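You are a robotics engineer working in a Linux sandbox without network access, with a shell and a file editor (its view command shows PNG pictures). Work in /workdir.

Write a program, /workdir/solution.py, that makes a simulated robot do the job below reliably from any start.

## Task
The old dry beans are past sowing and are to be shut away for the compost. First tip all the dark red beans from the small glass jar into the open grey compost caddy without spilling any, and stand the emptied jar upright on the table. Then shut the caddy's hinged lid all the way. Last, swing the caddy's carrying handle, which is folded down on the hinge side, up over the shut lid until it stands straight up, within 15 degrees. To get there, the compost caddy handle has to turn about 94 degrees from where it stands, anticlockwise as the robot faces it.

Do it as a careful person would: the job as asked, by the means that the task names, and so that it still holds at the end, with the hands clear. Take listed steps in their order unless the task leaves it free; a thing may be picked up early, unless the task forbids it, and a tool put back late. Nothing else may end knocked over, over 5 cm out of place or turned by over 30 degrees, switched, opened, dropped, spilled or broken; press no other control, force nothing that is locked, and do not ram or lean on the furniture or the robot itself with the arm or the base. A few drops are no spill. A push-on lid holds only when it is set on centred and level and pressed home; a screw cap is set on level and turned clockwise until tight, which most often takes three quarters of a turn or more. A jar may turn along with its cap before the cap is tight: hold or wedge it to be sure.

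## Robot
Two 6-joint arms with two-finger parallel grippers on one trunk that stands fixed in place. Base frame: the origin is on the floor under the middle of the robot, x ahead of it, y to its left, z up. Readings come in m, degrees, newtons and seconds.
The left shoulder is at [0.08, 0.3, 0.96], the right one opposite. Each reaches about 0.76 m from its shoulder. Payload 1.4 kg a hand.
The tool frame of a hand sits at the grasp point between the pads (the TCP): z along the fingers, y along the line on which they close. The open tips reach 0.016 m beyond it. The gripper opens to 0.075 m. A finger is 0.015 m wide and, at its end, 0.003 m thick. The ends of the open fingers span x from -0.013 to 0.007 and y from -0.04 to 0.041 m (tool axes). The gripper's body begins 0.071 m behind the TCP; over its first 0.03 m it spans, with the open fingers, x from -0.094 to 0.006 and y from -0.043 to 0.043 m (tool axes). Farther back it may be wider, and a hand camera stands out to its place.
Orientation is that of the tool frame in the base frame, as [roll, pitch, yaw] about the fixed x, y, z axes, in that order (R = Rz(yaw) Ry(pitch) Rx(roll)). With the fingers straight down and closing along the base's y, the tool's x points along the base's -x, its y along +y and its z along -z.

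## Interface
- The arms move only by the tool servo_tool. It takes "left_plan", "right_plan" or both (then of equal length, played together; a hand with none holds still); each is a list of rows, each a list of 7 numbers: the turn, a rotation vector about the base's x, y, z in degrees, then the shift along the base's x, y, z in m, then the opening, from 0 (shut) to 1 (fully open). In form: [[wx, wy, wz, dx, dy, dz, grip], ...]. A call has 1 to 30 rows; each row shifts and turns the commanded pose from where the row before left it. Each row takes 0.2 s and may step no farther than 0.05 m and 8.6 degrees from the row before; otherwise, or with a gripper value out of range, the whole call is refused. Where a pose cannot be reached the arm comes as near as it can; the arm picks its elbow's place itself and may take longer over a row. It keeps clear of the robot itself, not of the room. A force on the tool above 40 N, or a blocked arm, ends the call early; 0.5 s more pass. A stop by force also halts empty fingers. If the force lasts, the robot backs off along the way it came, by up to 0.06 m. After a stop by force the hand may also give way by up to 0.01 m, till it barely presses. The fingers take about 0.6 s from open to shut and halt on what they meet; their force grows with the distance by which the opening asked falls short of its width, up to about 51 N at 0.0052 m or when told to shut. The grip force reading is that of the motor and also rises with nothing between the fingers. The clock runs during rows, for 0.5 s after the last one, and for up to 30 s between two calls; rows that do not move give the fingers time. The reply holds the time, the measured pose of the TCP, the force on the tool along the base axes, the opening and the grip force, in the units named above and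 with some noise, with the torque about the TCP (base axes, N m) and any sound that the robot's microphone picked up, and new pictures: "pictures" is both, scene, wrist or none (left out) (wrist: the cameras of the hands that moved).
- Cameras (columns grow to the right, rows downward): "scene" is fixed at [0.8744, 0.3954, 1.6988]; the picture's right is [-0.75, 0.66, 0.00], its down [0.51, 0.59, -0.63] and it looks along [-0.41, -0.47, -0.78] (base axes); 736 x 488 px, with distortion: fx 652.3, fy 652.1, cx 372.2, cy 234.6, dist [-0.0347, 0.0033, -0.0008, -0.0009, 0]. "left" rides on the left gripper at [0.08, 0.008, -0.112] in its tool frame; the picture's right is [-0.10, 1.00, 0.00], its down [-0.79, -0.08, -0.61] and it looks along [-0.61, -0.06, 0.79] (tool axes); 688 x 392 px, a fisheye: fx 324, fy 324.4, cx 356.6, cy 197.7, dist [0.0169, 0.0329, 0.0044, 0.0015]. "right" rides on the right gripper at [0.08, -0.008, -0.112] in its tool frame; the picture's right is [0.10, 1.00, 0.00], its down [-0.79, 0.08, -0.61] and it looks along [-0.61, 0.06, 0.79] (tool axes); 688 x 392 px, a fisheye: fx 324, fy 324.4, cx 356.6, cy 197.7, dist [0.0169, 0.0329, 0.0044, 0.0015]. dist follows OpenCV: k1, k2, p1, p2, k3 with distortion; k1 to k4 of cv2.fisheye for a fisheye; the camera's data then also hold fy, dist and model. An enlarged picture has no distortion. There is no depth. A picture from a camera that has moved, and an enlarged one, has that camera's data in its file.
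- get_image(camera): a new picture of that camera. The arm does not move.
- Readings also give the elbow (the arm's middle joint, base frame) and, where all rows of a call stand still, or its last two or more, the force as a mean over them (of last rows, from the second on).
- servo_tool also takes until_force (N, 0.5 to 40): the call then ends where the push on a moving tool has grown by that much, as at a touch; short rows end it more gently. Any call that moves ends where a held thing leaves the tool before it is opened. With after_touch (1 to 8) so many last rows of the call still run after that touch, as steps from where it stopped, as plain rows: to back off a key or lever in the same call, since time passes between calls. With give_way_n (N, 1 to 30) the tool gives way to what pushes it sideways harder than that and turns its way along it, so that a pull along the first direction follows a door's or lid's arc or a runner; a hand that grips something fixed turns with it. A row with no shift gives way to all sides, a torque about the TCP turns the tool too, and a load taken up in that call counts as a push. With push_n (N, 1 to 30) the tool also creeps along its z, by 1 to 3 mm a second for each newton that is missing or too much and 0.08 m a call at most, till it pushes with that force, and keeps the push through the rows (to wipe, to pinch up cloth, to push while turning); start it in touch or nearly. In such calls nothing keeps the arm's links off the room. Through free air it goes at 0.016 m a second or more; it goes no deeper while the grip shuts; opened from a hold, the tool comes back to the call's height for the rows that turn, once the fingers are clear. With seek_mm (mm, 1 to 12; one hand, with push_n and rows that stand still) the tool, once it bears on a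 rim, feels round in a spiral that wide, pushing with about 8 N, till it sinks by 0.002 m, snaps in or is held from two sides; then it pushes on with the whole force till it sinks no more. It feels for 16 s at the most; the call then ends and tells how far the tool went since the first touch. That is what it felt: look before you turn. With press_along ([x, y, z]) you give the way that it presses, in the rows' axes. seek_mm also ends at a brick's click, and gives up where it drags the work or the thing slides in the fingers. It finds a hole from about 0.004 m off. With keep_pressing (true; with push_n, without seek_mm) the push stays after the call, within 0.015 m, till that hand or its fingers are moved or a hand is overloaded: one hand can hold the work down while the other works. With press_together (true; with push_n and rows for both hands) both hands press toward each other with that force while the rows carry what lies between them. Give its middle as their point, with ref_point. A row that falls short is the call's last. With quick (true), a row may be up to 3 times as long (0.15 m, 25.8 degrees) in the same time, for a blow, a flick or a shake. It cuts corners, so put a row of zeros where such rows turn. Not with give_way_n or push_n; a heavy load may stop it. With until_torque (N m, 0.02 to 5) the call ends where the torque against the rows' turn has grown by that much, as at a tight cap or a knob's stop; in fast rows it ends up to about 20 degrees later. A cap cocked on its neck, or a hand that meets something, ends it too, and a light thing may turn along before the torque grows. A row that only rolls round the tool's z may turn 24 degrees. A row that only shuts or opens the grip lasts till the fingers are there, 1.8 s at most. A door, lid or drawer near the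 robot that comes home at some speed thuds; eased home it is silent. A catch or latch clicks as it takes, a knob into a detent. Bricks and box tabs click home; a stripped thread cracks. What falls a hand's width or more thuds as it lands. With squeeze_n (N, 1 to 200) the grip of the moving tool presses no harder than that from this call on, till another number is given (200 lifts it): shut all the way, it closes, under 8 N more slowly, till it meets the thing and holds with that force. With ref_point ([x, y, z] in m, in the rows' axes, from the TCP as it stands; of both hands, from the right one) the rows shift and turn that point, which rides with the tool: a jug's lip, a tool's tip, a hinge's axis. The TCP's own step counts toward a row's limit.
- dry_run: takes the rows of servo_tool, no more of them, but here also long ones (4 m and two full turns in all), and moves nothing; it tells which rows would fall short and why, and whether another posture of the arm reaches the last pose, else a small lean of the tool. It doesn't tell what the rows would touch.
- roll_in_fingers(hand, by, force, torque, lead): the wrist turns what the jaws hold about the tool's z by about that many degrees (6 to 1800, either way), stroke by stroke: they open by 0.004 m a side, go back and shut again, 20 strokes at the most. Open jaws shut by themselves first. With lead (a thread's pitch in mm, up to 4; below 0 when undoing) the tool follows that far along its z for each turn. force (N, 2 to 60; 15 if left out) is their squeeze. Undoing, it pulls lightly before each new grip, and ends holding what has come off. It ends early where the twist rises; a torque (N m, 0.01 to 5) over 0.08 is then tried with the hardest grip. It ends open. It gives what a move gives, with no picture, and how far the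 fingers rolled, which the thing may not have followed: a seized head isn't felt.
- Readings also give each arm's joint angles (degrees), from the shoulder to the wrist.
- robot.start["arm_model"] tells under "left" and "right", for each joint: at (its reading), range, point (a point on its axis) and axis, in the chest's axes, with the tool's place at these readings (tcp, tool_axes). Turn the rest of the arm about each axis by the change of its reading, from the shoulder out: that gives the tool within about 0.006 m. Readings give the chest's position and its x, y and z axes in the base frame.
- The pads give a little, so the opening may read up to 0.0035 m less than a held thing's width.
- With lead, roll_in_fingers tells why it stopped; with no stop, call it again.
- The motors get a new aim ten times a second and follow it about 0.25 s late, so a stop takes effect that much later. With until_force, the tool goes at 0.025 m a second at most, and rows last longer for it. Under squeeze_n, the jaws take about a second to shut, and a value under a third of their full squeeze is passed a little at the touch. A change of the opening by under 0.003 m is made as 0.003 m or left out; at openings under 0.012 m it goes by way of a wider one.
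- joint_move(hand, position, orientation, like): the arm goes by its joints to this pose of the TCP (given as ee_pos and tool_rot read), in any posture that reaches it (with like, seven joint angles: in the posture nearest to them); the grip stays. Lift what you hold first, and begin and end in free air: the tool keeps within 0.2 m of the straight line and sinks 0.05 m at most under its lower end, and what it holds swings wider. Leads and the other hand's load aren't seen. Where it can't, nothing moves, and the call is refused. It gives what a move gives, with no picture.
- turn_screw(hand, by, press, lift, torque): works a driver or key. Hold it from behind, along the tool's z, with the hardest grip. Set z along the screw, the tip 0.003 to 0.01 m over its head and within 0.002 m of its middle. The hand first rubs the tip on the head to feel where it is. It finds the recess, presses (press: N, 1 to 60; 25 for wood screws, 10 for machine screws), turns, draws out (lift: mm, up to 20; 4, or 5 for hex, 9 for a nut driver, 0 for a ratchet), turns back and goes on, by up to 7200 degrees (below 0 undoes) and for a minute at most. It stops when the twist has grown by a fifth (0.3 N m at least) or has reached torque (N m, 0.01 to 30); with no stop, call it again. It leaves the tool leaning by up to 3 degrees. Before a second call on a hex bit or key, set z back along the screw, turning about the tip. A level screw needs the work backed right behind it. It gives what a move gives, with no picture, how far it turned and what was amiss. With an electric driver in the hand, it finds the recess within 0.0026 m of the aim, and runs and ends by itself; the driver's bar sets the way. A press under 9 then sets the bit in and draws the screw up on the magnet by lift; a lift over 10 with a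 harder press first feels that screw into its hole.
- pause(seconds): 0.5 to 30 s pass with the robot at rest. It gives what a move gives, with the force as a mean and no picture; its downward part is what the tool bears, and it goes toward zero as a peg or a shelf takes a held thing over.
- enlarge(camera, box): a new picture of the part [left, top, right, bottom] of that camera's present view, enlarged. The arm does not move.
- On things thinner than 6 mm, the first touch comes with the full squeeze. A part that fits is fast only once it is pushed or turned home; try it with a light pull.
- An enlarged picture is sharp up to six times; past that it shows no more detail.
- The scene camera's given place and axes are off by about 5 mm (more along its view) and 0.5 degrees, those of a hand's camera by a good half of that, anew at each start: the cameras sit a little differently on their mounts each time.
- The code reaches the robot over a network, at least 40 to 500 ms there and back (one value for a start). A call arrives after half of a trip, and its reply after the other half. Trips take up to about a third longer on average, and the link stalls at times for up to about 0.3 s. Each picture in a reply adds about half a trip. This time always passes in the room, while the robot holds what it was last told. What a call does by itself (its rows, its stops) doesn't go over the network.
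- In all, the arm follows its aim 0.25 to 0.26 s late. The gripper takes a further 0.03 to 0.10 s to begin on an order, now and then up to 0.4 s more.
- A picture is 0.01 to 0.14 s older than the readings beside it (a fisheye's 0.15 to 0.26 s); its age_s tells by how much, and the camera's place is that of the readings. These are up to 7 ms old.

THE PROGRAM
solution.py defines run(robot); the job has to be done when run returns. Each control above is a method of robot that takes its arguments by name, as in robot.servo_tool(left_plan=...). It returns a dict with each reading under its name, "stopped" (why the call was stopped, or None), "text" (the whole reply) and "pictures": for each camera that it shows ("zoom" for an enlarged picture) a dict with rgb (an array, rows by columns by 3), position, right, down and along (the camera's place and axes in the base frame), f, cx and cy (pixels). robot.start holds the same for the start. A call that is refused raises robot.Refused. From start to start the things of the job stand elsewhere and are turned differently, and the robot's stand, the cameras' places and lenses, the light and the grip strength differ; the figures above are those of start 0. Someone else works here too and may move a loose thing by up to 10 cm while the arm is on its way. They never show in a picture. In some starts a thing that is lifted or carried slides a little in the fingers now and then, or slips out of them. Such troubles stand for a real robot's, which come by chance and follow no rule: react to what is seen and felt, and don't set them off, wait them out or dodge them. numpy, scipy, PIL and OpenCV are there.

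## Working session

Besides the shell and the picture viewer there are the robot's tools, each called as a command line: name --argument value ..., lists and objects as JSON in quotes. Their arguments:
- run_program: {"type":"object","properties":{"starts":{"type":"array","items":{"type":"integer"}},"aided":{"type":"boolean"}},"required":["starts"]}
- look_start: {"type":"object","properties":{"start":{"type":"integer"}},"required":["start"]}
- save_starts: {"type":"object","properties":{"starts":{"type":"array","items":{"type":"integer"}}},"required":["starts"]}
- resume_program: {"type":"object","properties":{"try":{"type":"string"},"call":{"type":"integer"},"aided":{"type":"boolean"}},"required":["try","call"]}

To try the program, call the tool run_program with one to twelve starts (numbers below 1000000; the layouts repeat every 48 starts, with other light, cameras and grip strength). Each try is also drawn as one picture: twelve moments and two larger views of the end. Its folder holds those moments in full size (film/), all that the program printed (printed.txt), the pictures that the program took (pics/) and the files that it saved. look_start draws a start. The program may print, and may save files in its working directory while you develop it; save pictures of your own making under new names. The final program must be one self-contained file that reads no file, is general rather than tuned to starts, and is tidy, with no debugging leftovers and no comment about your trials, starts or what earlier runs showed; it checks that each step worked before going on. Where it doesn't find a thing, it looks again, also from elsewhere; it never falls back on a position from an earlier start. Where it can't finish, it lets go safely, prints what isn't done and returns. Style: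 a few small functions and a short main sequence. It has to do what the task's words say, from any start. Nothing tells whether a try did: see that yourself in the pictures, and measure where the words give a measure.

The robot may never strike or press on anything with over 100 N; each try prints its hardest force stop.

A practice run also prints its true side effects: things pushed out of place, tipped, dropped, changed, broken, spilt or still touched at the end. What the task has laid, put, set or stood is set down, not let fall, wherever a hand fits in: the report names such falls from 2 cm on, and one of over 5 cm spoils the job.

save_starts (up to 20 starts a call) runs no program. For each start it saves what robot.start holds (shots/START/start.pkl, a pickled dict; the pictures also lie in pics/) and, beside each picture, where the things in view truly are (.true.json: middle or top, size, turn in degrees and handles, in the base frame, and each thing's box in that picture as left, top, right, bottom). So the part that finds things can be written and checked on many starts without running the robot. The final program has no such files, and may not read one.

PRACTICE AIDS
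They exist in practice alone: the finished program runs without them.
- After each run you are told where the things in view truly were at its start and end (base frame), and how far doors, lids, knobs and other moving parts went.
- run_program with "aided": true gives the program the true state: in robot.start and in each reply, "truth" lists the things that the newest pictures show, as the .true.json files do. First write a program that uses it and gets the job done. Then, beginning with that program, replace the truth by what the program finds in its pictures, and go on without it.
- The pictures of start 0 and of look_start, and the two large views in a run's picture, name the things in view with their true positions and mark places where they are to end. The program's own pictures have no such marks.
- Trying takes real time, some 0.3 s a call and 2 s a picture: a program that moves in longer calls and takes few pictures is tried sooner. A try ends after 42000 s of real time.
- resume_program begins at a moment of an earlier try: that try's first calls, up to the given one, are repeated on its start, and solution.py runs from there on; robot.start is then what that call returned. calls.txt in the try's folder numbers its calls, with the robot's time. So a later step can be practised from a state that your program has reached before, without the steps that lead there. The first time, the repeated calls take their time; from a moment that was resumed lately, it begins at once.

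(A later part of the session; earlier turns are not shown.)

```bash
cd /workdir/dev; cat wrap.py sm.py cl.py tr.py g8.py; cat ov.py; python sm.py 028
```

```text
"""Logging harness round main.py (development only)."""
import sys,pickle,time,traceback,functools,numpy as np
sys.path.insert(0,'/workdir/dev')
import main as M
OUT=sys.stdout
M.print=lambda *a:(print(' '.join(map(str,a))[:110]),log('PRINT',*a))
np.set_printoptions(precision=3,suppress=True,linewidth=200)
LOG=open('log.txt','w'); REC=[]; S={}; CALLS=[]; LIMIT=330
class Enough(BaseException): pass
def log(*a): print('%5.1f'%S.get('t',0),*a,file=LOG,flush=True)
def truth(name):
    return S.get('truth',{}).get(name)
class Spy:
    def __init__(s,r): s.r=r; s.start=r.start; s.Refused=r.Refused; s.note(r.start,'start'); s.n=0
    def note(s,o,what):
        S['t']=o.get('time_s',S.get('t',0))
        for t in o.get('truth') or []: S.setdefault('truth',{})[t['name']]=t
        ex=[l for l in o['text'].split('\n') if l and not l.startswith(('time_s','left_','right_','chest')) and 'allow a turn' not in l and 'stops so far' not in l] if what in('servo_tool','joint_move') else []
        if ex: log('   !',S.get('n'),[e[:230] for e in ex if 'picture' not in e and 'truth' not in e])
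    def __getattr__(s,k):
        def f(**kw):
            o=getattr(s.r,k)(**kw); s.n+=1; S['n']=s.n; s.note(o,k); CALLS.append(dict(n=s.n,kind=k,step=S.get('step'),kw=kw,o={a:b for a,b in o.items() if a not in('pictures','arm_model')},truth=dict(S.get('truth',{}))))
            if s.n>=LIMIT: raise Enough()
            return o
        return f
def hook(owner,name,after):
    f=getattr(owner,name)
    @functools.wraps(f)
    def g(*a,**k):
        t=time.time(); o=f(*a,**k); after(o,time.time()-t,*a,**k); return o
    setattr(owner,name,g)
def tj():
    t=truth('jar of bean seeds'); return None if t is None else np.array(t['centre'])
def tc():
    c,l=truth('compost caddy'),truth('compost caddy lid')
    if c is None: return None
    d=np.array(l['pivot'][:2])-c['centre'][:2]; return M.standing(*c['centre'][:2],np.arctan2(d[1],d[0]))
def mm(v): return (np.asarray(v)*1000).round().astype(int)
def ej(p): return mm(p[:3,3]+.043*p[:3,2]-tj()) if tj() is not None and p is not None else None
def ec(p):
    if tc() is None or p is None: return None
    r=M.row(tc(),p); return np.r_[mm(r[3:]),round(r[2])]
def now(n): t=truth(n); return t and t['now']
def on_view(v,dt,scene,camera='scene',picture=None):
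    a=[a for a in scene.arms if a.hand==camera]; c=scene.carrier
    REC.append(dict(n=S.get('n',0),step=S.get('step'),camera=camera,picture=v.picture,blockers=v.blockers,correction=0,truth=dict(S.get('truth',{})),caddy=scene.caddy,jar=scene.jar,lid=scene.lid,handle=scene.handle,pose=a[0].pose if a else None,held=c and c.pose@c.jar,fits=[]))
    if c: log('   held jar err',ej(c.pose@c.jar),'tilt %.0f'%np.degrees(M.tilt_of(c.pose@c.jar)),(truth('jar of bean seeds') or {}).get('tilt'),'w',c.width)
def install():
    sw=M.Arm.follow
    def fo(a,path,pace=1.0):
        if len(path)==15 and S.get('step')=='raise_handle': S['scene'].view(a.hand)
        sw(a,path,pace)
    M.Arm.follow=fo
    hook(M.Scene,'__init__',lambda o,dt,s,r:S.update(scene=s))
    hook(M.Scene,'view',on_view)
    hook(M.Scene,'update',lambda o,dt,s,v,th:log('update',S.get('n'),sorted(th),'missing',sorted(o),'caddy',ec(s.caddy),'jar',None if s.carrier else ej(s.jar),'scores',[round(float(f[2]),2) for f in REC[-1]['fits']]))
    hook(M,'fit',lambda o,dt,v,p,*a,**k:REC[-1]['fits'].append((p,o[0],o[1])))
    hook(M,'sight_jar',lambda o,dt,s,v,g,sl,least=0:log('sight_jar' if least!=.2 else 'empty_jar',S['n'],'moved',mm((o-g)[:3,3]),'err',ej(o),'inhand',mm(M.place(M.inverse(REC[-1]['pose']),(o[:3,3]+[0,0,.06])[None])[0]),'%.2f'%REC[-1]['fits'][-1][2]))
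    hook(M,'sight_caddy',lambda o,dt,s,a,v,c,sl:log('sight_caddy',S['n'],'turn',M.row(c,o)[:3].round(),'%.2f'%REC[-1]['fits'][-1][2]))
    hook(M,'lined_up',lambda o,dt,c,se,p:log('   lined_up',mm((o-c)[:3,3]),'err',ec(o)))
    def hj(o,dt,a,v):
        h=M.inverse(a.jar); log('held: pitch %.0f h %.0f d %.0f'%(np.degrees(-np.arcsin(h[2,2])),h[2,3]*1e3,h[0,3]*1e3),'%.2f'%(REC[-1]['fits'] or [[0,0,0]])[-1][2])
    hook(M,'sight_held_jar',hj)
    hook(M,'handle_angle',lambda o,dt,*a:log('handle %.1f'%np.degrees(o),'-','true',now('compost caddy handle'),'lid',now('compost caddy lid')))
    hook(M,'bean_area',lambda o,dt,*a:log('bean_area %.0f mm2'%(o*1e6)))
    for n in ('plan_grasp','plan_nudge','plan_press','plan_swing'): hook(M,n,lambda o,dt,h,*a,n=n:log(n,h,'%.1f'%o[1]))
    hook(M,'plan_rest',lambda o,dt,h,j,*a:log('plan_rest',mm(M.row(j,o)[3:5]),'%.0f'%M.row(j,o)[2]))
    def pp(o,dt,h,c,j,so,t):
        u=o[0][:,2,:3]; log('plan_pour %.1f'%o[1],'side',np.degrees(np.arctan2(-u[:,1],-u[:,0]))[::4].round(),'gap',mm(M.gaps(h,M.posture(h,o[0]@M.inverse(j)),M.hand_balls(.066,j),so).min()))
    hook(M,'plan_pour',pp)
    hook(M,'plan_route',lambda o,dt,h,a,b,sh,so,j=None:log('route',h,'gap',mm(M.gaps(h,o,sh,so).min()),'table',mm(M.gaps(h,o,sh,[M.table_top()]).min()),'%.1fs'%dt))
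    f=M.Arm.settle
    def settle(a,*x,**k):
        n=S['n']; e=mm((a.pose-M.tool_at(a.hand,a.goal))[:3,3]); f(a,*x,**k); log('   settle',e,'->',mm((a.pose-M.tool_at(a.hand,a.goal))[:3,3]),S['n']-n,np.degrees(a.trim+np.zeros(6)).round(1))
    M.Arm.settle=settle
    hook(M.Arm,'grip',lambda o,dt,a,w,**k:log('grip',a.hand,w,'->',a.width))
    for n in ('clear_view','empty_jar','nudge_lid','press_lid','raise_handle','withdraw','set_down','let_go'):
        def mk(f,n=n):
            @functools.wraps(f)
            def g(*a,**k):
                log('==',n,'call',S.get('n',0))
                if n not in('set_down','let_go'): S['step']=n
                try: return f(*a,**k)
                except M.Hitch as e: log('HITCH',n,e); raise
            return g
        setattr(M,n,mk(getattr(M,n)))
    skip=open('/workdir/dev/skip.txt').read().split()
    M.STEPS[:]=[(getattr(M,f.__name__),w) for f,w in M.STEPS if f.__name__ not in skip]
def run(robot):
    install(); t=time.time()
    try: M.run(Spy(robot))
    except Enough: print('CUT')
    except Exception: log(traceback.format_exc()); print('CRASH',traceback.format_exc()[-300:])
    log('end real %.0f'%(time.time()-t)); pickle.dump(REC,open('rec.pkl','wb')); pickle.dump(CALLS,open('calls.pkl','wb'))
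"""one-screen digest of a batch: sm.py 026"""
import sys,pickle,glob,re,subprocess,numpy as np
for d in sorted(glob.glob(f'/workdir/runs/{sys.argv[1]}_start*'),key=lambda d:int(d.split('start')[-1])):
    s=int(d.split('start')[-1]); L=open(d+'/log.txt').read()
    f=lambda p:re.findall(p,L)
    mn=lambda v:min(map(float,v)) if v else -1
    res=[np.linalg.norm(np.array(x.split(),float)) for x in f(r'settle .*-> \[([^\]]*)\]')]
    print(f'## {s} (L{s%48}) jar{mn(f(r"sight_jar.* ([0-9.]+)\n")):.2f} cad{mn(f(r"sight_caddy.* ([0-9.]+)\n")):.2f} held{mn(f(r"held: .* ([0-9.]+)\n")):.2f}','pitch',f(r'held: pitch (\S+)'),'empty',f(r'empty_jar \d.* ([0-9.]+)\n'),'rest',f(r'plan_rest (.*)'),'beans',f(r'bean_area (\d+)'),'pour',f(r'plan_pour (\S+)'),'settle max %.0f'%max(res or [0]),'handle',[(a,b) for a,b in f(r'handle (\S+) \S+ true (\S+)')][1:],sep=' ')
    for x in f(r'(HITCH.*|Traceback.*)'): print('   ',x[:150])
    t=subprocess.run(['python','/workdir/dev/tr.py',d.split('/')[-1]],capture_output=True,text=True).stdout.strip().split('\n')
    t=[re.sub(r' +',' ',x.replace(' servo_tool','').replace('.','')) for x in t if x and (('caddy' in x) or max(abs(float(v)) for v in re.search(r'\[(.*?)\]',x).group(1).split()[:2])>3.5)]
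    if t: print('    moved:','; '.join(t))
import sys,pickle,glob; sys.path.insert(0,'/workdir/dev')
from main import *
np.set_printoptions(precision=0,suppress=True,linewidth=200)
C=pickle.load(open(glob.glob(f'/workdir/runs/{sys.argv[1]}')[0]+'/calls.pkl','rb'))
for c in C[int(sys.argv[2])-1:int(sys.argv[3])]:
    o=c['o']; h=c['kw'].get('hand') or ('left' if 'left_plan' in c['kw'] else 'right' if 'right_plan' in c['kw'] else None)
    if not h: continue
    rows=np.array(c['kw'].get(h+'_plan',np.zeros((1,7))))
    print(c['n'],h[0],len(rows),'d',rows[:,3:6].sum(0)*1e3,rows[:,:3].sum(0),'p',np.array(o[h+'_ee_pos'])*1e3,'F',np.array(o[h+'_contact_force']),'q',np.array(o[h+'_joint angles'])[[0,1,3,4,5,6]],'w%.0f'%(o[h+'_gripper_width']*1e3),(o['stopped'] or '')[15:60],'click'*('click' in o['text']),'OOR'*('out of reach' in o['text']))
import sys,pickle,glob,numpy as np
C=pickle.load(open(glob.glob(f'/workdir/runs/{sys.argv[1]}')[0]+'/calls.pkl','rb'))
last={}
for c in C:
    t=c['truth']; o=[]
    for n,k in (('jar of bean seeds','jar'),('compost caddy','caddy')):
        if n in t:
            p=np.array(t[n]['centre'])*1e3; y=t[n]['yaw']
            if k in last and (np.abs(p-last[k][0]).max()>2.5 or (k=='caddy' and abs(y-last[k][1])>1.5)) and (k=='caddy' or max(p[2],last[k][0][2])<790): o.append('%s %s turn %.0f'%(k,(p-last[k][0]).round(),y-last[k][1]))
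            last[k]=(p,y)
    if o: print(c['n'],c['step'],c['kind'],*o)
"""handle wrist views: fitted (red), true (blue), model fingertips (yellow)"""
from ov import *
ims=[]
for run in sys.argv[1:]:
  run,_,ns=run.partition(':'); ns=[int(n) for n in ns.split(',') if n]
  for r in load(run):
    if r['step']=='raise_handle' and r['camera']!='scene' and (not ns or r['n'] in ns):
        v=mk(r); t=tcad(r); sets=[]
        f=r['fits'][0][1] if r['fits'] else t
        sets=[(f,caddy_dashes(v,f,0,r['handle'],.005)),(t,caddy_dashes(v,t,0,rad(r['truth']['compost caddy handle']['now']),.012))]
        ims.append(draw(v,sets,.9,edges=False,text='%s %d %.2f'%(run[4:],r['n'],r['fits'][0][2] if r['fits'] else 0)))
cv2.imwrite('v.png',mont(ims[:9],3))
import sys,pickle,glob; sys.path.insert(0,'/workdir/dev')
from main import *
from mont import mont
np.set_printoptions(precision=1,suppress=True,linewidth=200)
def load(run): return pickle.load(open(glob.glob(f'/workdir/runs/{run}')[0]+'/rec.pkl','rb'))
def mk(r): return View(r['picture'],r['blockers'])
def tcad(r):
    c,l=r['truth']['compost caddy'],r['truth']['compost caddy lid']; d=np.array(l['pivot'][:2])-c['centre'][:2]; return standing(*c['centre'][:2],np.arctan2(d[1],d[0]))
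def draw(v,sets,k=1.0,edges=True,text=''):
    im=v.picture['rgb'][:,:,::-1].copy()
    if edges: im[v.edges.min(2)==0]=(0,170,0)
    im=cv2.resize(im,None,fx=k,fy=k,interpolation=cv2.INTER_CUBIC)
    for (pose,d),col in zip(sets,[(0,0,255),(255,80,0),(0,255,255)]):
        for u,w in zip(*v.project(place(pose,d[:,0]))): cv2.circle(im,(int((u+.5)*k),int((w+.5)*k)),1,col,-1)
    cv2.putText(im,text,(5,22),0,.7,(0,255,255),2); return im
if __name__=='__main__':
    ims=[]
    for run in sys.argv[1:]:
      for r in load(run):
        if r['step']=='raise_handle' and r['camera']!='scene' and r['fits']:
            v=mk(r); g,f,sc=r['fits'][0]; t=tcad(r)
            ims.append(draw(v,[(f,caddy_dashes(v,f,0,r['handle'],.005)),(t,caddy_dashes(v,t,0,rad(r['truth']['compost caddy handle']['now']),.01))],.95,text='%s %d %.2f'%(run,r['n'],sc)))
    cv2.imwrite('v.png',mont(ims[:12],3))
## 63 (L15) jar0.89 cad0.81 held0.71 pitch ['22', '19', '20'] empty ['0.56'] rest ['[0 0] 0'] beans ['0'] pour ['0.4'] settle max 6 handle [('-94.0', '-94.0'), ('-94.0', '-94.0'), ('-94.0', '-94.0'), ('-94.0', '-94.0'), ('-94.0', '-94.0')]
    HITCH raise_handle there is no clear way for the arm
    HITCH raise_handle there is no clear way for the arm
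    HITCH raise_handle there is no clear way for the arm
    HITCH raise_handle there is no clear way for the arm
    HITCH raise_handle there is no clear way for the arm
    HITCH raise_handle there is no clear way for the arm
## 66 (L18) jar1.02 cad-1.00 held-1.00 pitch [] empty [] rest [] beans [] pour [] settle max 6 handle []
    HITCH empty_jar the right arm stopped in row 5 (right hand): the held thing left the tool; the commanded pose is now the measured one
    HITCH empty_jar neither arm reaches there
    HITCH empty_jar neither arm reaches there
    HITCH empty_jar neither arm reaches there
    HITCH empty_jar neither arm reaches there
    HITCH empty_jar neither arm reaches there
    HITCH withdraw the right arm stopped in row 4 (right hand): the force on the tool passed its limit at 40 N (the readings are from after the stop); the
    moved: 56 empty_jar jar [-6 3 0] turn 1
## 76 (L28) jar0.99 cad0.82 held0.89 pitch ['20', '18', '28'] empty ['0.59'] rest ['[11  0] -1'] beans ['0'] pour ['0.3'] settle max 6 handle [('0.0', '-2.0'), ('-1.5', '-1.9')]
    moved: 44 empty_jar jar [-4 1 -2] turn 0
## 77 (L29) jar1.04 cad0.83 held0.91 pitch ['20', '20', '20'] empty ['0.66'] rest ['[0 0] 0'] beans ['0'] pour ['0.4'] settle max 5 handle [('-1.5', '-2.6'), ('-1.5', '-2.6')]
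    moved: 27 empty_jar jar [-8 -2 3] turn 0; 57 empty_jar jar [-9 -1 4] turn 1; 80 empty_jar jar [-4 -3 0] turn -8
## 78 (L30) jar0.89 cad0.71 held0.76 pitch ['27', '24', '33'] empty ['0.59'] rest ['[0 0] 0'] beans ['0'] pour ['3.2'] settle max 7 handle [('-1.5', '-1.8'), ('-1.5', '-1.8')]
## 79 (L31) jar0.87 cad0.56 held0.86 pitch ['18', '16', '18'] empty ['0.56'] rest ['[0 0] 0'] beans ['0'] pour ['0.5'] settle max 5 handle [('-94.0', '-94.0'), ('-94.0', '-94.0'), ('-94.0', '-94.0'), ('-94.0', '-94.0'), ('-94.0', '-94.0')]
    HITCH raise_handle the caddy doesn't stand where the hand expects it
    HITCH raise_handle the caddy doesn't stand where the hand expects it
    HITCH raise_handle the caddy doesn't stand where the hand expects it
    HITCH raise_handle the caddy doesn't stand where the hand expects it
    HITCH raise_handle the caddy doesn't stand where the hand expects it
    HITCH raise_handle the caddy doesn't stand where the hand expects it
## 80 (L32) jar1.06 cad0.87 held0.95 pitch ['19', '18', '24'] empty ['0.72'] rest ['[0 0] 0'] beans ['0'] pour ['2.1'] settle max 7 handle [('-6.0', '-5.5'), ('0.0', '0.0'), ('0.0', '0.1')]
    HITCH press_lid the left arm stopped in row 5 (left hand): the arm was blocked (hand on something outside); the commanded pose is now the measured one
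## 81 (L33) jar0.75 cad0.80 held0.84 pitch ['26', '29', '30'] empty ['0.54'] rest ['[-1  0] -0'] beans ['0'] pour ['0.5'] settle max 4 handle [('-1.5', '-1.0'), ('-1.5', '-1.0')]
    moved: 88 raise_handle caddy [1 5 0] turn 1; 89 raise_handle caddy [2 4 0] turn 0
## 82 (L34) jar-1.00 cad-1.00 held-1.00 pitch [] empty [] rest [] beans [] pour [] settle max 0 handle []
    HITCH empty_jar there is no clear way for the arm
    HITCH empty_jar there is no clear way for the arm
    HITCH empty_jar there is no clear way for the arm
    HITCH empty_jar there is no clear way for the arm
    HITCH empty_jar there is no clear way for the arm
    HITCH empty_jar there is no clear way for the arm
## 111 (L15) jar0.94 cad0.78 held0.84 pitch ['23', '21', '21'] empty ['0.63'] rest ['[0 0] 0'] beans ['0'] pour ['0.5'] settle max 6 handle [('-94.0', '-94.0'), ('-94.0', '-94.0'), ('-94.0', '-94.0'), ('-94.0', '-94.0'), ('-94.0', '-94.0')]
    HITCH raise_handle there is no clear way for the arm
    HITCH raise_handle there is no clear way for the arm
    HITCH raise_handle there is no clear way for the arm
    HITCH raise_handle there is no clear way for the arm
    HITCH raise_handle there is no clear way for the arm
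    HITCH raise_handle there is no clear way for the arm
## 114 (L18) jar1.06 cad0.73 held0.59 pitch ['24', '21', '23', '27', '33', '36'] empty [] rest ['[  0 -31] -13', '[ 0 -1] -0', '[ 0 -2] -0', '[ 0 -1] -0', '[ 0 -1] -0', '[ 0 -1] 0'] beans [] pour ['0.3', '0.3', '0.3', '0.3'] settle max 6 handle []
    HITCH empty_jar the jar doesn't stand where the hand expects it
    HITCH empty_jar the right arm stopped in row 2 (right hand): the force on the tool passed its limit at 40 N (the readings are from after the stop); th
    HITCH empty_jar the right arm stopped in row 14 (right hand): the force on the tool passed its limit at 40 N (the readings are from after the stop); t
    HITCH empty_jar the right arm stopped in row 15 (right hand): the force on the tool passed its limit at 40 N (the readings are from after the stop); t
    HITCH empty_jar the right arm fell short of a pose
    HITCH empty_jar the right arm stopped in row 2 (right hand): the force on the tool passed its limit at 40 N (the readings are from after the stop); th
    HITCH withdraw the right arm stopped in row 13 (right hand): the force on the tool passed its limit at 40 N (the readings are from after the stop); th
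    HITCH withdraw the right arm stopped in row 10 (right hand): the force on the tool passed its limit at 40 N (the readings are from after the stop); th
    HITCH withdraw the right arm stopped in row 9 (right hand): the force on the tool passed its limit at 40 N (the readings are from after the stop); the
    HITCH withdraw the right arm stopped in row 9 (right hand): the force on the tool passed its limit at 40 N (the readings are from after the stop); the
    HITCH withdraw the right arm stopped in row 9 (right hand): the force on the tool passed its limit at 40 N (the readings are from after the stop); the
    HITCH withdraw the right arm stopped in row 9 (right hand): the force on the tool passed its limit at 40 N (the readings are from after the stop); the
    moved: 63 empty_jar jar [-5 2 0] turn -2; 69 empty_jar jar [-4 0 0] turn 0
## 121 (L25) jar1.01 cad0.89 held1.04 pitch ['24', '20', '32'] empty ['0.64'] rest ['[0 0] 0'] beans ['279'] pour ['0.3'] settle max 6 handle []
    HITCH empty_jar there are beans left in the jar
    HITCH empty_jar neither arm reaches there
    HITCH empty_jar neither arm reaches there
    HITCH empty_jar neither arm reaches there
    HITCH empty_jar neither arm reaches there
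    HITCH empty_jar neither arm reaches there
```

```bash
cd /workdir/runs; ls 028_start114 028_start114/pics | head -60; cat 028_start114/log.txt | cut -c1-200 | head -120
```

```text
028_start114:
calls.pkl
calls.txt
film
film.png
log.txt
pics
printed.txt
rec.pkl
solution.py

028_start114/pics:
000_left.json
000_left.png
000_right.json
000_right.png
000_scene.json
000_scene.png
007_scene.json
007_scene.png
011_scene.json
011_scene.png
012_right.json
012_right.png
017_right.json
017_right.png
022_right.json
022_right.png
031_right.json
031_right.png
037_right.json
037_right.png
052_scene.json
052_scene.png
056_scene.json
056_scene.png
057_right.json
057_right.png
061_right.json
061_right.png
062_scene.json
062_scene.png
066_scene.json
066_scene.png
067_right.json
067_right.png
072_right.json
072_right.png
077_right.json
077_right.png
083_right.json
083_right.png
088_right.json
088_right.png
090_right.json
090_right.png
093_right.json
093_right.png
096_right.json
096_right.png
  0.0 == clear_view call 0
  0.0 update None ['caddy', 'jar'] missing [] caddy [1 2 0 0] jar [2 3 0] scores [0.6, 0.46, 0.45, 0.59, 0.57, 0.43, 0.96]
  0.0 route left gap 46 table 128 0.8s
 10.3 route right gap 68 table 130 0.4s
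 17.1 == empty_jar call 4
 17.1 update 5 ['caddy', 'jar'] missing [] caddy [1 2 0 0] jar [1 2 0] scores [0.58, 0.98]
 17.1 plan_grasp left 154.1
 17.1 plan_grasp right 1.8
 20.6 grip right 0.075 -> 0.075
 20.6 route right gap 42 table 154 1.0s
 27.6 update 8 ['caddy', 'jar'] missing [] caddy [1 3 0 1] jar [2 3 0] scores [0.58, 0.95]
 27.6 sight_jar 9 moved [ 0 -4 24] err [ 1 -1 24] inhand [-52   4 167] 1.06
 35.9    settle [-2 -2 -3] -> [0 0 0] 1 [ 0.1 -0.  -0.3 -0.2 -0.  -0. ]
 35.9 sight_jar 13 moved [-1  9 -2] err [ 1  9 22] inhand [-13   8 101] 1.12
 35.9 plan_grasp right 2.8
 41.7    settle [ 2  1 11] -> [ 0 -1 -2] 2 [ 0.1  1.2 -0.  -0.1 -0.3 -0.1]
 41.7 sight_jar 17 moved [ 0  3 -2] err [ 0 12 20] inhand [-3  3 53] 1.17
 51.3    settle [ 2 -1  2] -> [0 1 2] 5 [ 0.2  0.5 -0.2 -0.  -0.1 -0. ]
 51.3 sight_jar 24 moved [ 6  4 -1] err [ 6 15 19] inhand [ 7 -3 13] 1.21
 56.1    settle [0 1 4] -> [0 0 2] 2 [ 0.1  0.3 -0.3 -0.  -0.  -0. ]
 57.8 grip right 0 -> 0.0672
 57.8 sight_jar 29 moved [0 3 1] err [ 6 16 19] inhand [10  1 12] 1.17
 63.4    settle [ -3  -2 -13] -> [ 0  0 -5] 1 [ 0.  -0.6 -0.4 -0.1  0.   0. ]
 63.4 == set_down call 31
 68.0    settle [ 2  1 -4] -> [-2  0 -1] 2 [-0.  -1.4 -0.2  0.1  0.3  0.1]
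 76.0 == let_go call 37
 77.8 grip right 0.075 -> 0.075
 83.1 update 41 ['caddy', 'jar'] missing [] caddy [1 2 0 1] jar [1 5 0] scores [0.59, 0.94]
 83.1 plan_grasp left 118.9
 83.1 plan_grasp right 3.4
 86.4 grip right 0.075 -> 0.075
 86.4 route right gap 24 table 111 0.5s
 90.0 update 44 ['caddy', 'jar'] missing [] caddy [1 2 0 0] jar [2 5 0] scores [0.59, 1.04]
 90.0 plan_grasp left 177.7
 90.0 plan_grasp right 18.2
 94.2 grip right 0.075 -> 0.075
 94.2 route right gap 41 table 155 1.1s
 96.8 HITCH empty_jar the jar doesn't stand where the hand expects it
 96.8 PRINT empty_jar: the jar doesn't stand where the hand expects it
 96.8 == empty_jar call 48
 96.8 update 49 ['caddy', 'jar'] missing [] caddy [1 2 0 0] jar [2 5 0] scores [0.59, 0.94]
 96.8 plan_grasp left 117.8
 96.8 plan_grasp right 3.2
100.8 grip right 0.075 -> 0.075
100.8 route right gap 41 table 154 1.4s
103.5 update 52 ['caddy', 'jar'] missing [] caddy [1 2 0 0] jar [1 5 0] scores [0.61, 1.09]
103.5 sight_jar 53 moved [ 11 -11  17] err [12 -6 17] inhand [-31  -7 176] 1.08
111.2    settle [ -3  -2 -10] -> [ 2 -1  2] 1 [ 0.1 -0.5 -0.4 -0.1  0.1 -0. ]
111.2 sight_jar 57 moved [-16   6  -4] err [-3  0 14] inhand [-7 19 97] 1.16
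111.2 plan_grasp right 2.5
117.0    settle [ 4  1 15] -> [-2  0 -2] 2 [ 0.2  0.7  0.2 -0.1 -0.2 -0.1]
117.0 sight_jar 61 moved [0 8 0] err [-3  8 13] inhand [-9  0 56] 1.23
123.8    settle [10 -2 17] -> [-2  1  1] 3 [ 0.1 -0.4 -0.1  0.2  0.3  0.1]
123.8 sight_jar 66 moved [3 7 1] err [ 9 12 14] inhand [ 3 -3 11] 1.27
127.3    settle [-2 -2 -2] -> [ 0  0 -1] 1 [ 0.3 -0.3 -0.4 -0.2 -0.  -0. ]
129.0 grip right 0 -> 0.066
129.0 sight_jar 70 moved [-5  2  0] err [ 7 14 14] inhand [4 1 9] 1.24
131.1    ! 71 ['stopped in row 2 (right hand): the force on the tool passed its limit at 40 N (the readings are from after the stop); the commanded pose is now the measured one']
131.1 HITCH empty_jar the right arm stopped in row 2 (right hand): the force on the tool passed its limit at 40 N (the readings are from after the stop); the commanded pose is now the measured one
131.1 PRINT empty_jar: the right arm stopped in row 2 (right hand): the force on the tool passed its limit at 40 N (the readings are from after the stop); the commanded pose is now the measured one
131.1 == empty_jar call 71
131.1    held jar err [ 0 10 -2] tilt 2 0 w 0.066
131.1 held: pitch 24 h 59 d -12 1.14
131.1 plan_pour 0.3 side [-39. -33. -27. -19. -15.] gap 43
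131.1 route right gap 11 table -15 0.4s
139.7    ! 73 ['stopped in row 14 (right hand): the force on the tool passed its limit at 40 N (the readings are from after the stop); the commanded pose is now the measured one']
139.7 HITCH empty_jar the right arm stopped in row 14 (right hand): the force on the tool passed its limit at 40 N (the readings are from after the stop); the commanded pose is now the measured one
139.7 PRINT empty_jar: the right arm stopped in row 14 (right hand): the force on the tool passed its limit at 40 N (the readings are from after the stop); the commanded pose is now the measured one
139.7 == empty_jar call 73
139.7    held jar err [16 15 44] tilt 5 8 w 0.066
139.7 held: pitch 21 h 67 d -12 0.59
139.7 plan_pour 0.3 side [-38. -32. -27. -19. -15.] gap 44
139.7 route right gap 44 table 40 0.6s
148.7    ! 75 ['stopped in row 15 (right hand): the force on the tool passed its limit at 40 N (the readings are from after the stop); the commanded pose is now the measured one']
148.7 HITCH empty_jar the right arm stopped in row 15 (right hand): the force on the tool passed its limit at 40 N (the readings are from after the stop); the commanded pose is now the measured one
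148.7 PRINT empty_jar: the right arm stopped in row 15 (right hand): the force on the tool passed its limit at 40 N (the readings are from after the stop); the commanded pose is now the measured one
148.7 == empty_jar call 75
148.7    held jar err [11 13 28] tilt 18 17 w 0.066
148.7 held: pitch 23 h 78 d -7 1.15
148.7 plan_pour 0.3 side [-38. -32. -26. -17. -12.] gap 44
148.7 route right gap 44 table 130 0.5s
160.6    settle [ 6  0 -1] -> [ 6  0 -1] 0 [0. 0. 0. 0. 0. 0.]
160.6    held jar err [-7 21 -2] tilt 62 55 w 0.0658
160.6 update 78 ['caddy'] missing [] caddy [1 2 0 1] jar None scores [0.57]
160.6    held jar err [-4 23 15] tilt 62 54 w 0.0658
160.6 held: pitch 27 h 66 d -11 1.10
160.6 sight_caddy 79 turn [-3.  0. -3.] 0.73
160.6    lined_up [ 8 16 -1] err [ 9 18 -1  1]
164.2    ! 80 ["right hand out of reach, approached as far as the arm can: row 2 (row 2: the arm can't take that pose from this posture; short by 0.005 m and 1.0 degrees)"]
164.2 HITCH empty_jar the right arm fell short of a pose
164.2 PRINT empty_jar: the right arm fell short of a pose
164.2 == empty_jar call 80
164.2    held jar err [ 5 18 29] tilt 61 51 w 0.0658
164.2 held: pitch 33 h 71 d -15 1.09
164.2 plan_pour 0.3 side [-36. -31. -25. -15. -13.] gap 43
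164.2 route right gap 44 table 228 0.4s
173.6    settle [10  7  2] -> [0 2 5] 1 [ 0.1 -0.7  0.8  1.6  0.1 -0.3]
173.6    held jar err [ 2 15 14] tilt 66 61 w 0.0658
173.6 update 84 ['caddy'] missing [] caddy [1 2 0 1] jar None scores [0.59]
173.6    held jar err [ 2 15 14] tilt 66 61 w 0.0658
173.6 held: pitch 36 h 72 d -4 1.09
173.6 sight_caddy 85 turn [ 4. -2. -3.] 0.90
173.6    lined_up [-5 17 22] err [-4 19 22  1]
181.3    ! 87 ['stopped in row 2 (right hand): the force on the tool passed its limit at 40 N (the readings are from after the stop); the commanded pose is now the measured one']
181.3 HITCH empty_jar the right arm stopped in row 2 (right hand): the force on the tool passed its limit at 40 N (the readings are from after the stop); the commanded pose is now the measured one
181.3 PRINT empty_jar: the right arm stopped in row 2 (right hand): the force on the tool passed its limit at 40 N (the readings are from after the stop); the commanded pose is now the measured one
181.3 PRINT Not done: tipping all the beans into the caddy and standing the jar on the table; lowering the lid; pressing the lid shut; standing the handle straight up
181.3 == withdraw call 87
181.3 plan_rest [  0 -31] -13
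181.3 route right gap 25 table 47 0.5s
185.2    ! 88 ["right hand out of reach, approached as far as the arm can: row 12 (row 12: the arm can't take that pose from this posture; short by 0.012 m and 4.0 degrees)", 'stopped in row 13 (right
185.2 HITCH withdraw the right arm stopped in row 13 (right hand): the force on the tool passed its limit at 40 N (the readings are from after the stop); the commanded pose is now the measured one
185.2 PRINT withdraw: the right arm stopped in row 13 (right hand): the force on the tool passed its limit at 40 N (the readings are from after the stop); the commanded pose is now the measured one
185.2 == withdraw call 88
185.2 plan_rest [ 0 -1] -0
185.2 route right gap 27 table 47 0.8s
188.6    ! 89 ['stopped in row 10 (right hand): the force on the tool passed its limit at 40 N (the readings are from after the stop); the commanded pose is now the measured one']
188.6 HITCH withdraw the right arm stopped in row 10 (right hand): the force on the tool passed its limit at 40 N (the readings are from after the stop); the commanded pose is now the measured one
188.6 PRINT withdraw: the right arm stopped in row 10 (right hand): the force on the tool passed its limit at 40 N (the readings are from after the stop); the commanded pose is now the measured one
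188.6 == withdraw call 89
```

```bash
cd /workdir/runs; cat 028_start66/log.txt | cut -c1-220 | head -80
```

```text
  0.0 == clear_view call 0
  0.0 update None ['caddy', 'jar'] missing [] caddy [21 -2  0  0] jar [21 -2  0] scores [0.57, 0.57, 0.4, 0.4, 0.55, 0.32, 0.96]
  0.0 route left gap 48 table 131 0.4s
 10.1 route right gap 68 table 130 0.4s
 16.3 == empty_jar call 4
 16.3 update 5 ['caddy', 'jar'] missing [] caddy [21 -2  0  0] jar [21 -2  0] scores [0.52, 0.94]
 16.3 plan_grasp left 227.0
 16.3 plan_grasp right 6.3
 18.8 grip right 0.075 -> 0.0751
 18.8 route right gap 36 table 162 1.5s
 25.5 update 8 ['caddy', 'jar'] missing [] caddy [21 -2  0  0] jar [21 -2  0] scores [0.57, 0.94]
 25.5 sight_jar 9 moved [-13   3  30] err [ 8  1 30] inhand [-38  16 172] 1.02
 32.6    settle [ -3  -3 -13] -> [2 0 2] 2 [ 0.1 -1.1 -0.4 -0.2  0.2  0. ]
 32.6 sight_jar 14 moved [-3  6  2] err [ 5  7 31] inhand [ -1   7 102] 1.15
 32.6 plan_grasp right 10.3
 37.2    settle [ 4  1 24] -> [ 0 -1  0] 2 [ 0.1  0.7  0.  -0.1 -0.2 -0.1]
 37.2 sight_jar 18 moved [ 4 13 -5] err [ 9 20 26] inhand [ 6  6 71] 1.06
 46.1    settle [ 8 -1 21] -> [1 0 6] 6 [-0.1 -0.4 -0.2  0.1  0.1  0. ]
 46.1 sight_jar 26 moved [ 1  0 -1] err [13 14 26] inhand [15 -4 19] 1.22
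 50.9    settle [1 0 6] -> [ 0  0 -1] 3 [-0.1  0.5  0.1  0.  -0.1 -0. ]
 52.2 grip right 0 -> 0.0666
 52.2 sight_jar 32 moved [0 3 0] err [13 16 25] inhand [ 8 -3 18] 1.21
 55.6    settle [ 0  1 -3] -> [ 0  1 -3] 0 [0. 0. 0. 0. 0. 0.]
 55.6 == set_down call 33
 58.3    settle [ 0  2 -9] -> [1 0 1] 1 [-0.2 -0.9  0.3  0.2  0.3  0.1]
 65.3 == let_go call 38
 66.6 grip right 0.075 -> 0.0751
 71.2 update 42 ['caddy', 'jar'] missing [] caddy [21 -2  0  1] jar [21 -1  0] scores [0.55, 0.91]
 71.2 plan_grasp left 151.6
 71.2 plan_grasp right 6.5
 73.6 grip right 0.075 -> 0.0751
 73.6 route right gap 21 table 107 0.9s
 76.9 update 45 ['caddy', 'jar'] missing [] caddy [21 -2  0  0] jar [21 -1  0] scores [0.57, 0.94]
 76.9 sight_jar 46 moved [-5  0 21] err [16 -1 21] inhand [-46   5 173] 1.02
 83.2    settle [-2 -1 -3] -> [1 0 2] 1 [ 0.1 -0.1 -0.3 -0.2 -0.1 -0. ]
 83.2 sight_jar 50 moved [-13   3   2] err [ 2  2 23] inhand [-4 15 97] 1.13
 83.2 plan_grasp right 8.1
 87.4    settle [ 4 -1  8] -> [-1  0  0] 2 [0.1 0.5 0.4 0.2 0.  0. ]
 87.4 sight_jar 54 moved [ 0  9 -3] err [ 2 11 20] inhand [-3  2 64] 1.17
 94.7    settle [ 9 -4 16] -> [-2  0  0] 5 [-0.1 -0.4 -0.1  0.2  0.2  0.1]
 94.7 sight_jar 61 moved [ 2  2 -1] err [14  7 19] inhand [ 4 -4 14] 1.19
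 96.0    settle [-1 -1  1] -> [-1 -1  1] 0 [-0.1 -0.4 -0.1  0.2  0.2  0.1]
 97.4 grip right 0 -> 0.0677
 97.4 sight_jar 64 moved [1 1 0] err [11  7 19] inhand [ 4 -4 12] 1.16
101.2    settle [-1  0 -8] -> [1 1 0] 1 [-0.1 -0.5 -0.1  0.1  0.2  0.1]
103.8    ! 67 ['stopped in row 5 (right hand): the held thing left the tool; the commanded pose is now the measured one']
103.8 HITCH empty_jar the right arm stopped in row 5 (right hand): the held thing left the tool; the commanded pose is now the measured one
103.8 PRINT empty_jar: the right arm stopped in row 5 (right hand): the held thing left the tool; the commanded pose is now the measured one
105.3 == empty_jar call 68
105.3 update 69 ['caddy', 'jar'] missing [] caddy [21 -2  0  0] jar [-323  901    0] scores [0.59, 0.0]
105.3 plan_grasp left 1129.8
105.3 plan_grasp right 89038.7
105.3 HITCH empty_jar neither arm reaches there
105.3 PRINT empty_jar: neither arm reaches there
105.3 == empty_jar call 69
105.3 update 70 ['caddy', 'jar'] missing [] caddy [21 -2  0  0] jar [-323  901    0] scores [0.58, 0.0]
105.3 plan_grasp left 1129.8
105.3 plan_grasp right 89037.8
105.3 HITCH empty_jar neither arm reaches there
105.3 PRINT empty_jar: neither arm reaches there
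105.3 == empty_jar call 70
105.3 update 71 ['caddy', 'jar'] missing [] caddy [21 -3  0  0] jar [-323  901    0] scores [0.59, 0.0]
105.3 plan_grasp left 1129.8
105.3 plan_grasp right 89039.9
105.3 HITCH empty_jar neither arm reaches there
105.3 PRINT empty_jar: neither arm reaches there
105.3 == empty_jar call 71
105.3 update 72 ['caddy', 'jar'] missing [] caddy [21 -2  0  0] jar [-323  901    0] scores [0.61, 0.0]
105.3 plan_grasp left 1129.8
105.3 plan_grasp right 89037.3
105.3 HITCH empty_jar neither arm reaches there
105.3 PRINT empty_jar: neither arm reaches there
105.3 == empty_jar call 72
105.3 update 73 ['caddy', 'jar'] missing [] caddy [21 -2  0  0] jar [-323  901    0] scores [0.6, 0.0]
105.3 plan_grasp left 1129.8
105.3 plan_grasp right 89038.1
105.3 HITCH empty_jar neither arm reaches there
105.3 PRINT empty_jar: neither arm reaches there
105.3 PRINT Not done: tipping all the beans into the caddy and standing the jar on the table; lowering the lid; pressing the lid shut; standing the handle straight up
105.3 == withdraw call 73
```

```bash
cd /workdir/dev; python cl.py 028_start114 60 96; echo; python cl.py 028_start66 58 80
```

```text
60 r 2 d [-1. -0. -5.] [-0.  0. -0.] p [660. -52. 828.] F [-0. -1. -1.] q [ 12.  68.  53.   6.  40. -30.] w75   
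62 r 6 d [ 17.  50. -10.] [-0. -0. -0.] p [688.  -5. 838.] F [-14.  -4.   3.] q [ 16.  81.  29.  11.  44. -27.] w75   
63 r 2 d [ -8.   2. -13.] [-0.  2.  0.] p [672.  -7. 800.] F [-13.  -4.   2.] q [ 17.  83.  30.  14.  44. -27.] w75   
64 r 2 d [ 7.  4. 20.] [ 1. -3.  0.] p [676.   1. 813.] F [-2. -0.  0.] q [ 17.  83.  29.  13.  44. -26.] w75   
65 r 2 d [ 3. -4.  8.] [ 0. -0. -0.] p [676.  -2. 821.] F [-17.  -4.   0.] q [ 17.  82.  29.  14.  44. -26.] w75   
67 r 2 d [-1.  6.  1.] [0. 0. 0.] p [675.   0. 819.] F [-22.  -8.   2.] q [ 17.  82.  28.  15.  44. -26.] w75   
68 r 2 d [2. 2. 2.] [-0. -1. -0.] p [678.   2. 820.] F [ 4.  1. -1.] q [ 17.  83.  27.  14.  44. -26.] w75   
69 r 3 d [0. 0. 0.] [0. 0. 0.] p [676.   1. 822.] F [-35. -12.   3.] q [ 17.  81.  30.  14.  44. -26.] w66   
71 r 9 d [ 2. -5. 36.] [ 1. -2.  1.] p [670.  -1. 805.] F [14.  3.  0.] q [ 17.  83.  29.  15.  44. -26.] w66 2 (right hand): the force on the tool passed   
73 r 23 d [-25. -56. 353.] [ 23.  11. -37.] p [690. -34. 869.] F [ 8.  2. -1.] q [ 15.  75.  30.  19.  50. -18.] w66 14 (right hand): the force on the tool passed  
75 r 18 d [-50.  25. 239.] [ 22.  15. -38.] p [685. -45. 968.] F [-0. -0. -1.] q [17. 65. 27. 31. 68.  3.] w66 15 (right hand): the force on the tool passed  
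77 r 28 d [-214.  162.   88.] [ 37.  47. -47.] p [ 472.  112. 1037.] F [ 4.  3. -6.] q [ 44.  56.  15.  77. 101.  90.] w66   
80 r 15 d [  9.  28. -17.] [17. 16.  7.] p [ 473.  116. 1061.] F [-3. -4. -3.] q [ 44.  52.  18.  73. 101.  91.] w66   OOR
82 r 9 d [-40.  30.  -5.] [8. 9. 7.] p [ 438.  146. 1040.] F [9. 9. 4.] q [45. 48. 32. 66. 88. 94.] w66   
83 r 2 d [-7. -5. -2.] [-1.  1.  0.] p [ 428.  141. 1042.] F [10. 10.  3.] q [45. 46. 35. 67. 88. 94.] w66   
86 r 14 d [36.  3.  2.] [17. 14.  3.] p [ 462.  145. 1033.] F [-4. -2. -6.] q [37. 57. 24. 66. 65. 98.] w66   
87 r 2 d [ 3. -3.  3.] [ 0. -0. -0.] p [460. 136. 999.] F [8. 6. 0.] q [37. 58. 26. 69. 66. 98.] w66 2 (right hand): the force on the tool passed   
88 r 22 d [ 120. -121.  113.] [ -7. -63.  22.] p [ 480.  110. 1009.] F [10.  7.  0.] q [34. 57. 25. 68. 67. 83.] w66 13 (right hand): the force on the tool passed  OOR
89 r 19 d [ 109. -106.  101.] [ -6. -54.  16.] p [ 491.   97. 1006.] F [10.  6.  1.] q [33. 57. 25. 66. 68. 75.] w66 10 (right hand): the force on the tool passed  
90 r 18 d [ 106. -106.  110.] [ -5. -51.  13.] p [497.  83. 993.] F [10.  7. -1.] q [32. 58. 25. 67. 69. 69.] w66 9 (right hand): the force on the tool passed   
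91 r 18 d [ 105. -130.  146.] [ -6. -53.  11.] p [ 511.   59. 1008.] F [-4. -1. -4.] q [29. 56. 26. 67. 69. 64.] w66 9 (right hand): the force on the tool passed   
92 r 17 d [ 96. -89. 119.] [ -3. -49.  14.] p [ 524.   44. 1021.] F [ 3.  2. -3.] q [27. 55. 25. 66. 69. 58.] w66 9 (right hand): the force on the tool passed   
93 r 16 d [ 91. -84. 102.] [ -4. -45.  12.] p [ 534.   29. 1018.] F [-5. -3. -6.] q [26. 55. 26. 64. 68. 52.] w66 9 (right hand): the force on the tool passed   

58 r 2 d [ 8. -1. 23.] [ 1. -3. -0.] p [676.  -1. 835.] F [-15.  -4.   1.] q [ 16.  81.  28.  14.  40. -27.] w75   
59 r 2 d [ 0. -3. -9.] [-0.  1. -0.] p [678.  -1. 832.] F [ 9.  4. -2.] q [ 16.  82.  27.  14.  40. -27.] w75   
60 r 2 d [-1. -3. -5.] [-0.  1. -0.] p [674.  -4. 828.] F [-19.  -5.   2.] q [ 16.  82.  28.  14.  40. -27.] w75   
62 r 2 d [-0.  1. -1.] [0. 0. 0.] p [675.  -3. 828.] F [ 7.  2. -2.] q [ 16.  82.  27.  14.  40. -27.] w75   
63 r 3 d [0. 0. 0.] [0. 0. 0.] p [675.  -2. 828.] F [13.  4. -0.] q [ 16.  82.  28.  13.  40. -27.] w68   
65 r 9 d [ 3.  0. 38.] [ 1. -3.  1.] p [673.  -5. 840.] F [-9. -3. -2.] q [ 16.  80.  30.  15.  40. -27.] w67   
66 r 2 d [ 1. -0.  7.] [ 0. -0.  0.] p [676.  -5. 849.] F [-4. -0. -2.] q [ 16.  79.  29.  15.  40. -27.] w68   
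67 r 5 d [ -6. -15.  32.] [-0.  0.  0.] p [673. -15. 895.] F [-4. -2. -0.] q [ 15.  71.  36.  15.  38. -28.] w0 5 (right hand): the held thing left the tool;  
68 r 5 d [-1. -0. 40.] [-0.  0. -0.] p [672. -16. 939.] F [-12.  -3.  -1.] q [ 15.  70.  28.  23.  38. -28.] w0   
74 r 17 d [ -97. -326.  246.] [ -1.  -4. -52.] p [667. -21. 928.] F [-12.  -3.  -2.] q [ 14.  71.  28.  26.  38. -28.] w0 4 (right hand): the force on the tool passed   
75 r 17 d [ -94. -327.  245.] [ -4.  -6. -53.] p [ 578. -347. 1177.] F [ 2. -0.  3.] q [-12.  13.  73.  25.  62. -16.] w0   
76 r 16 d [-346. -120.   -5.] [  1. -16. -62.] p [ 228. -466. 1173.] F [-0.  1.  3.] q [-42. -60. 129.  25.  93.  -1.] w0   
77 r 1 d [0. 0. 0.] [0. 0. 0.] p [ 227. -467. 1168.] F [2. 0. 2.] q [-44. -60. 130.  25.  91.  -0.] w0   
```

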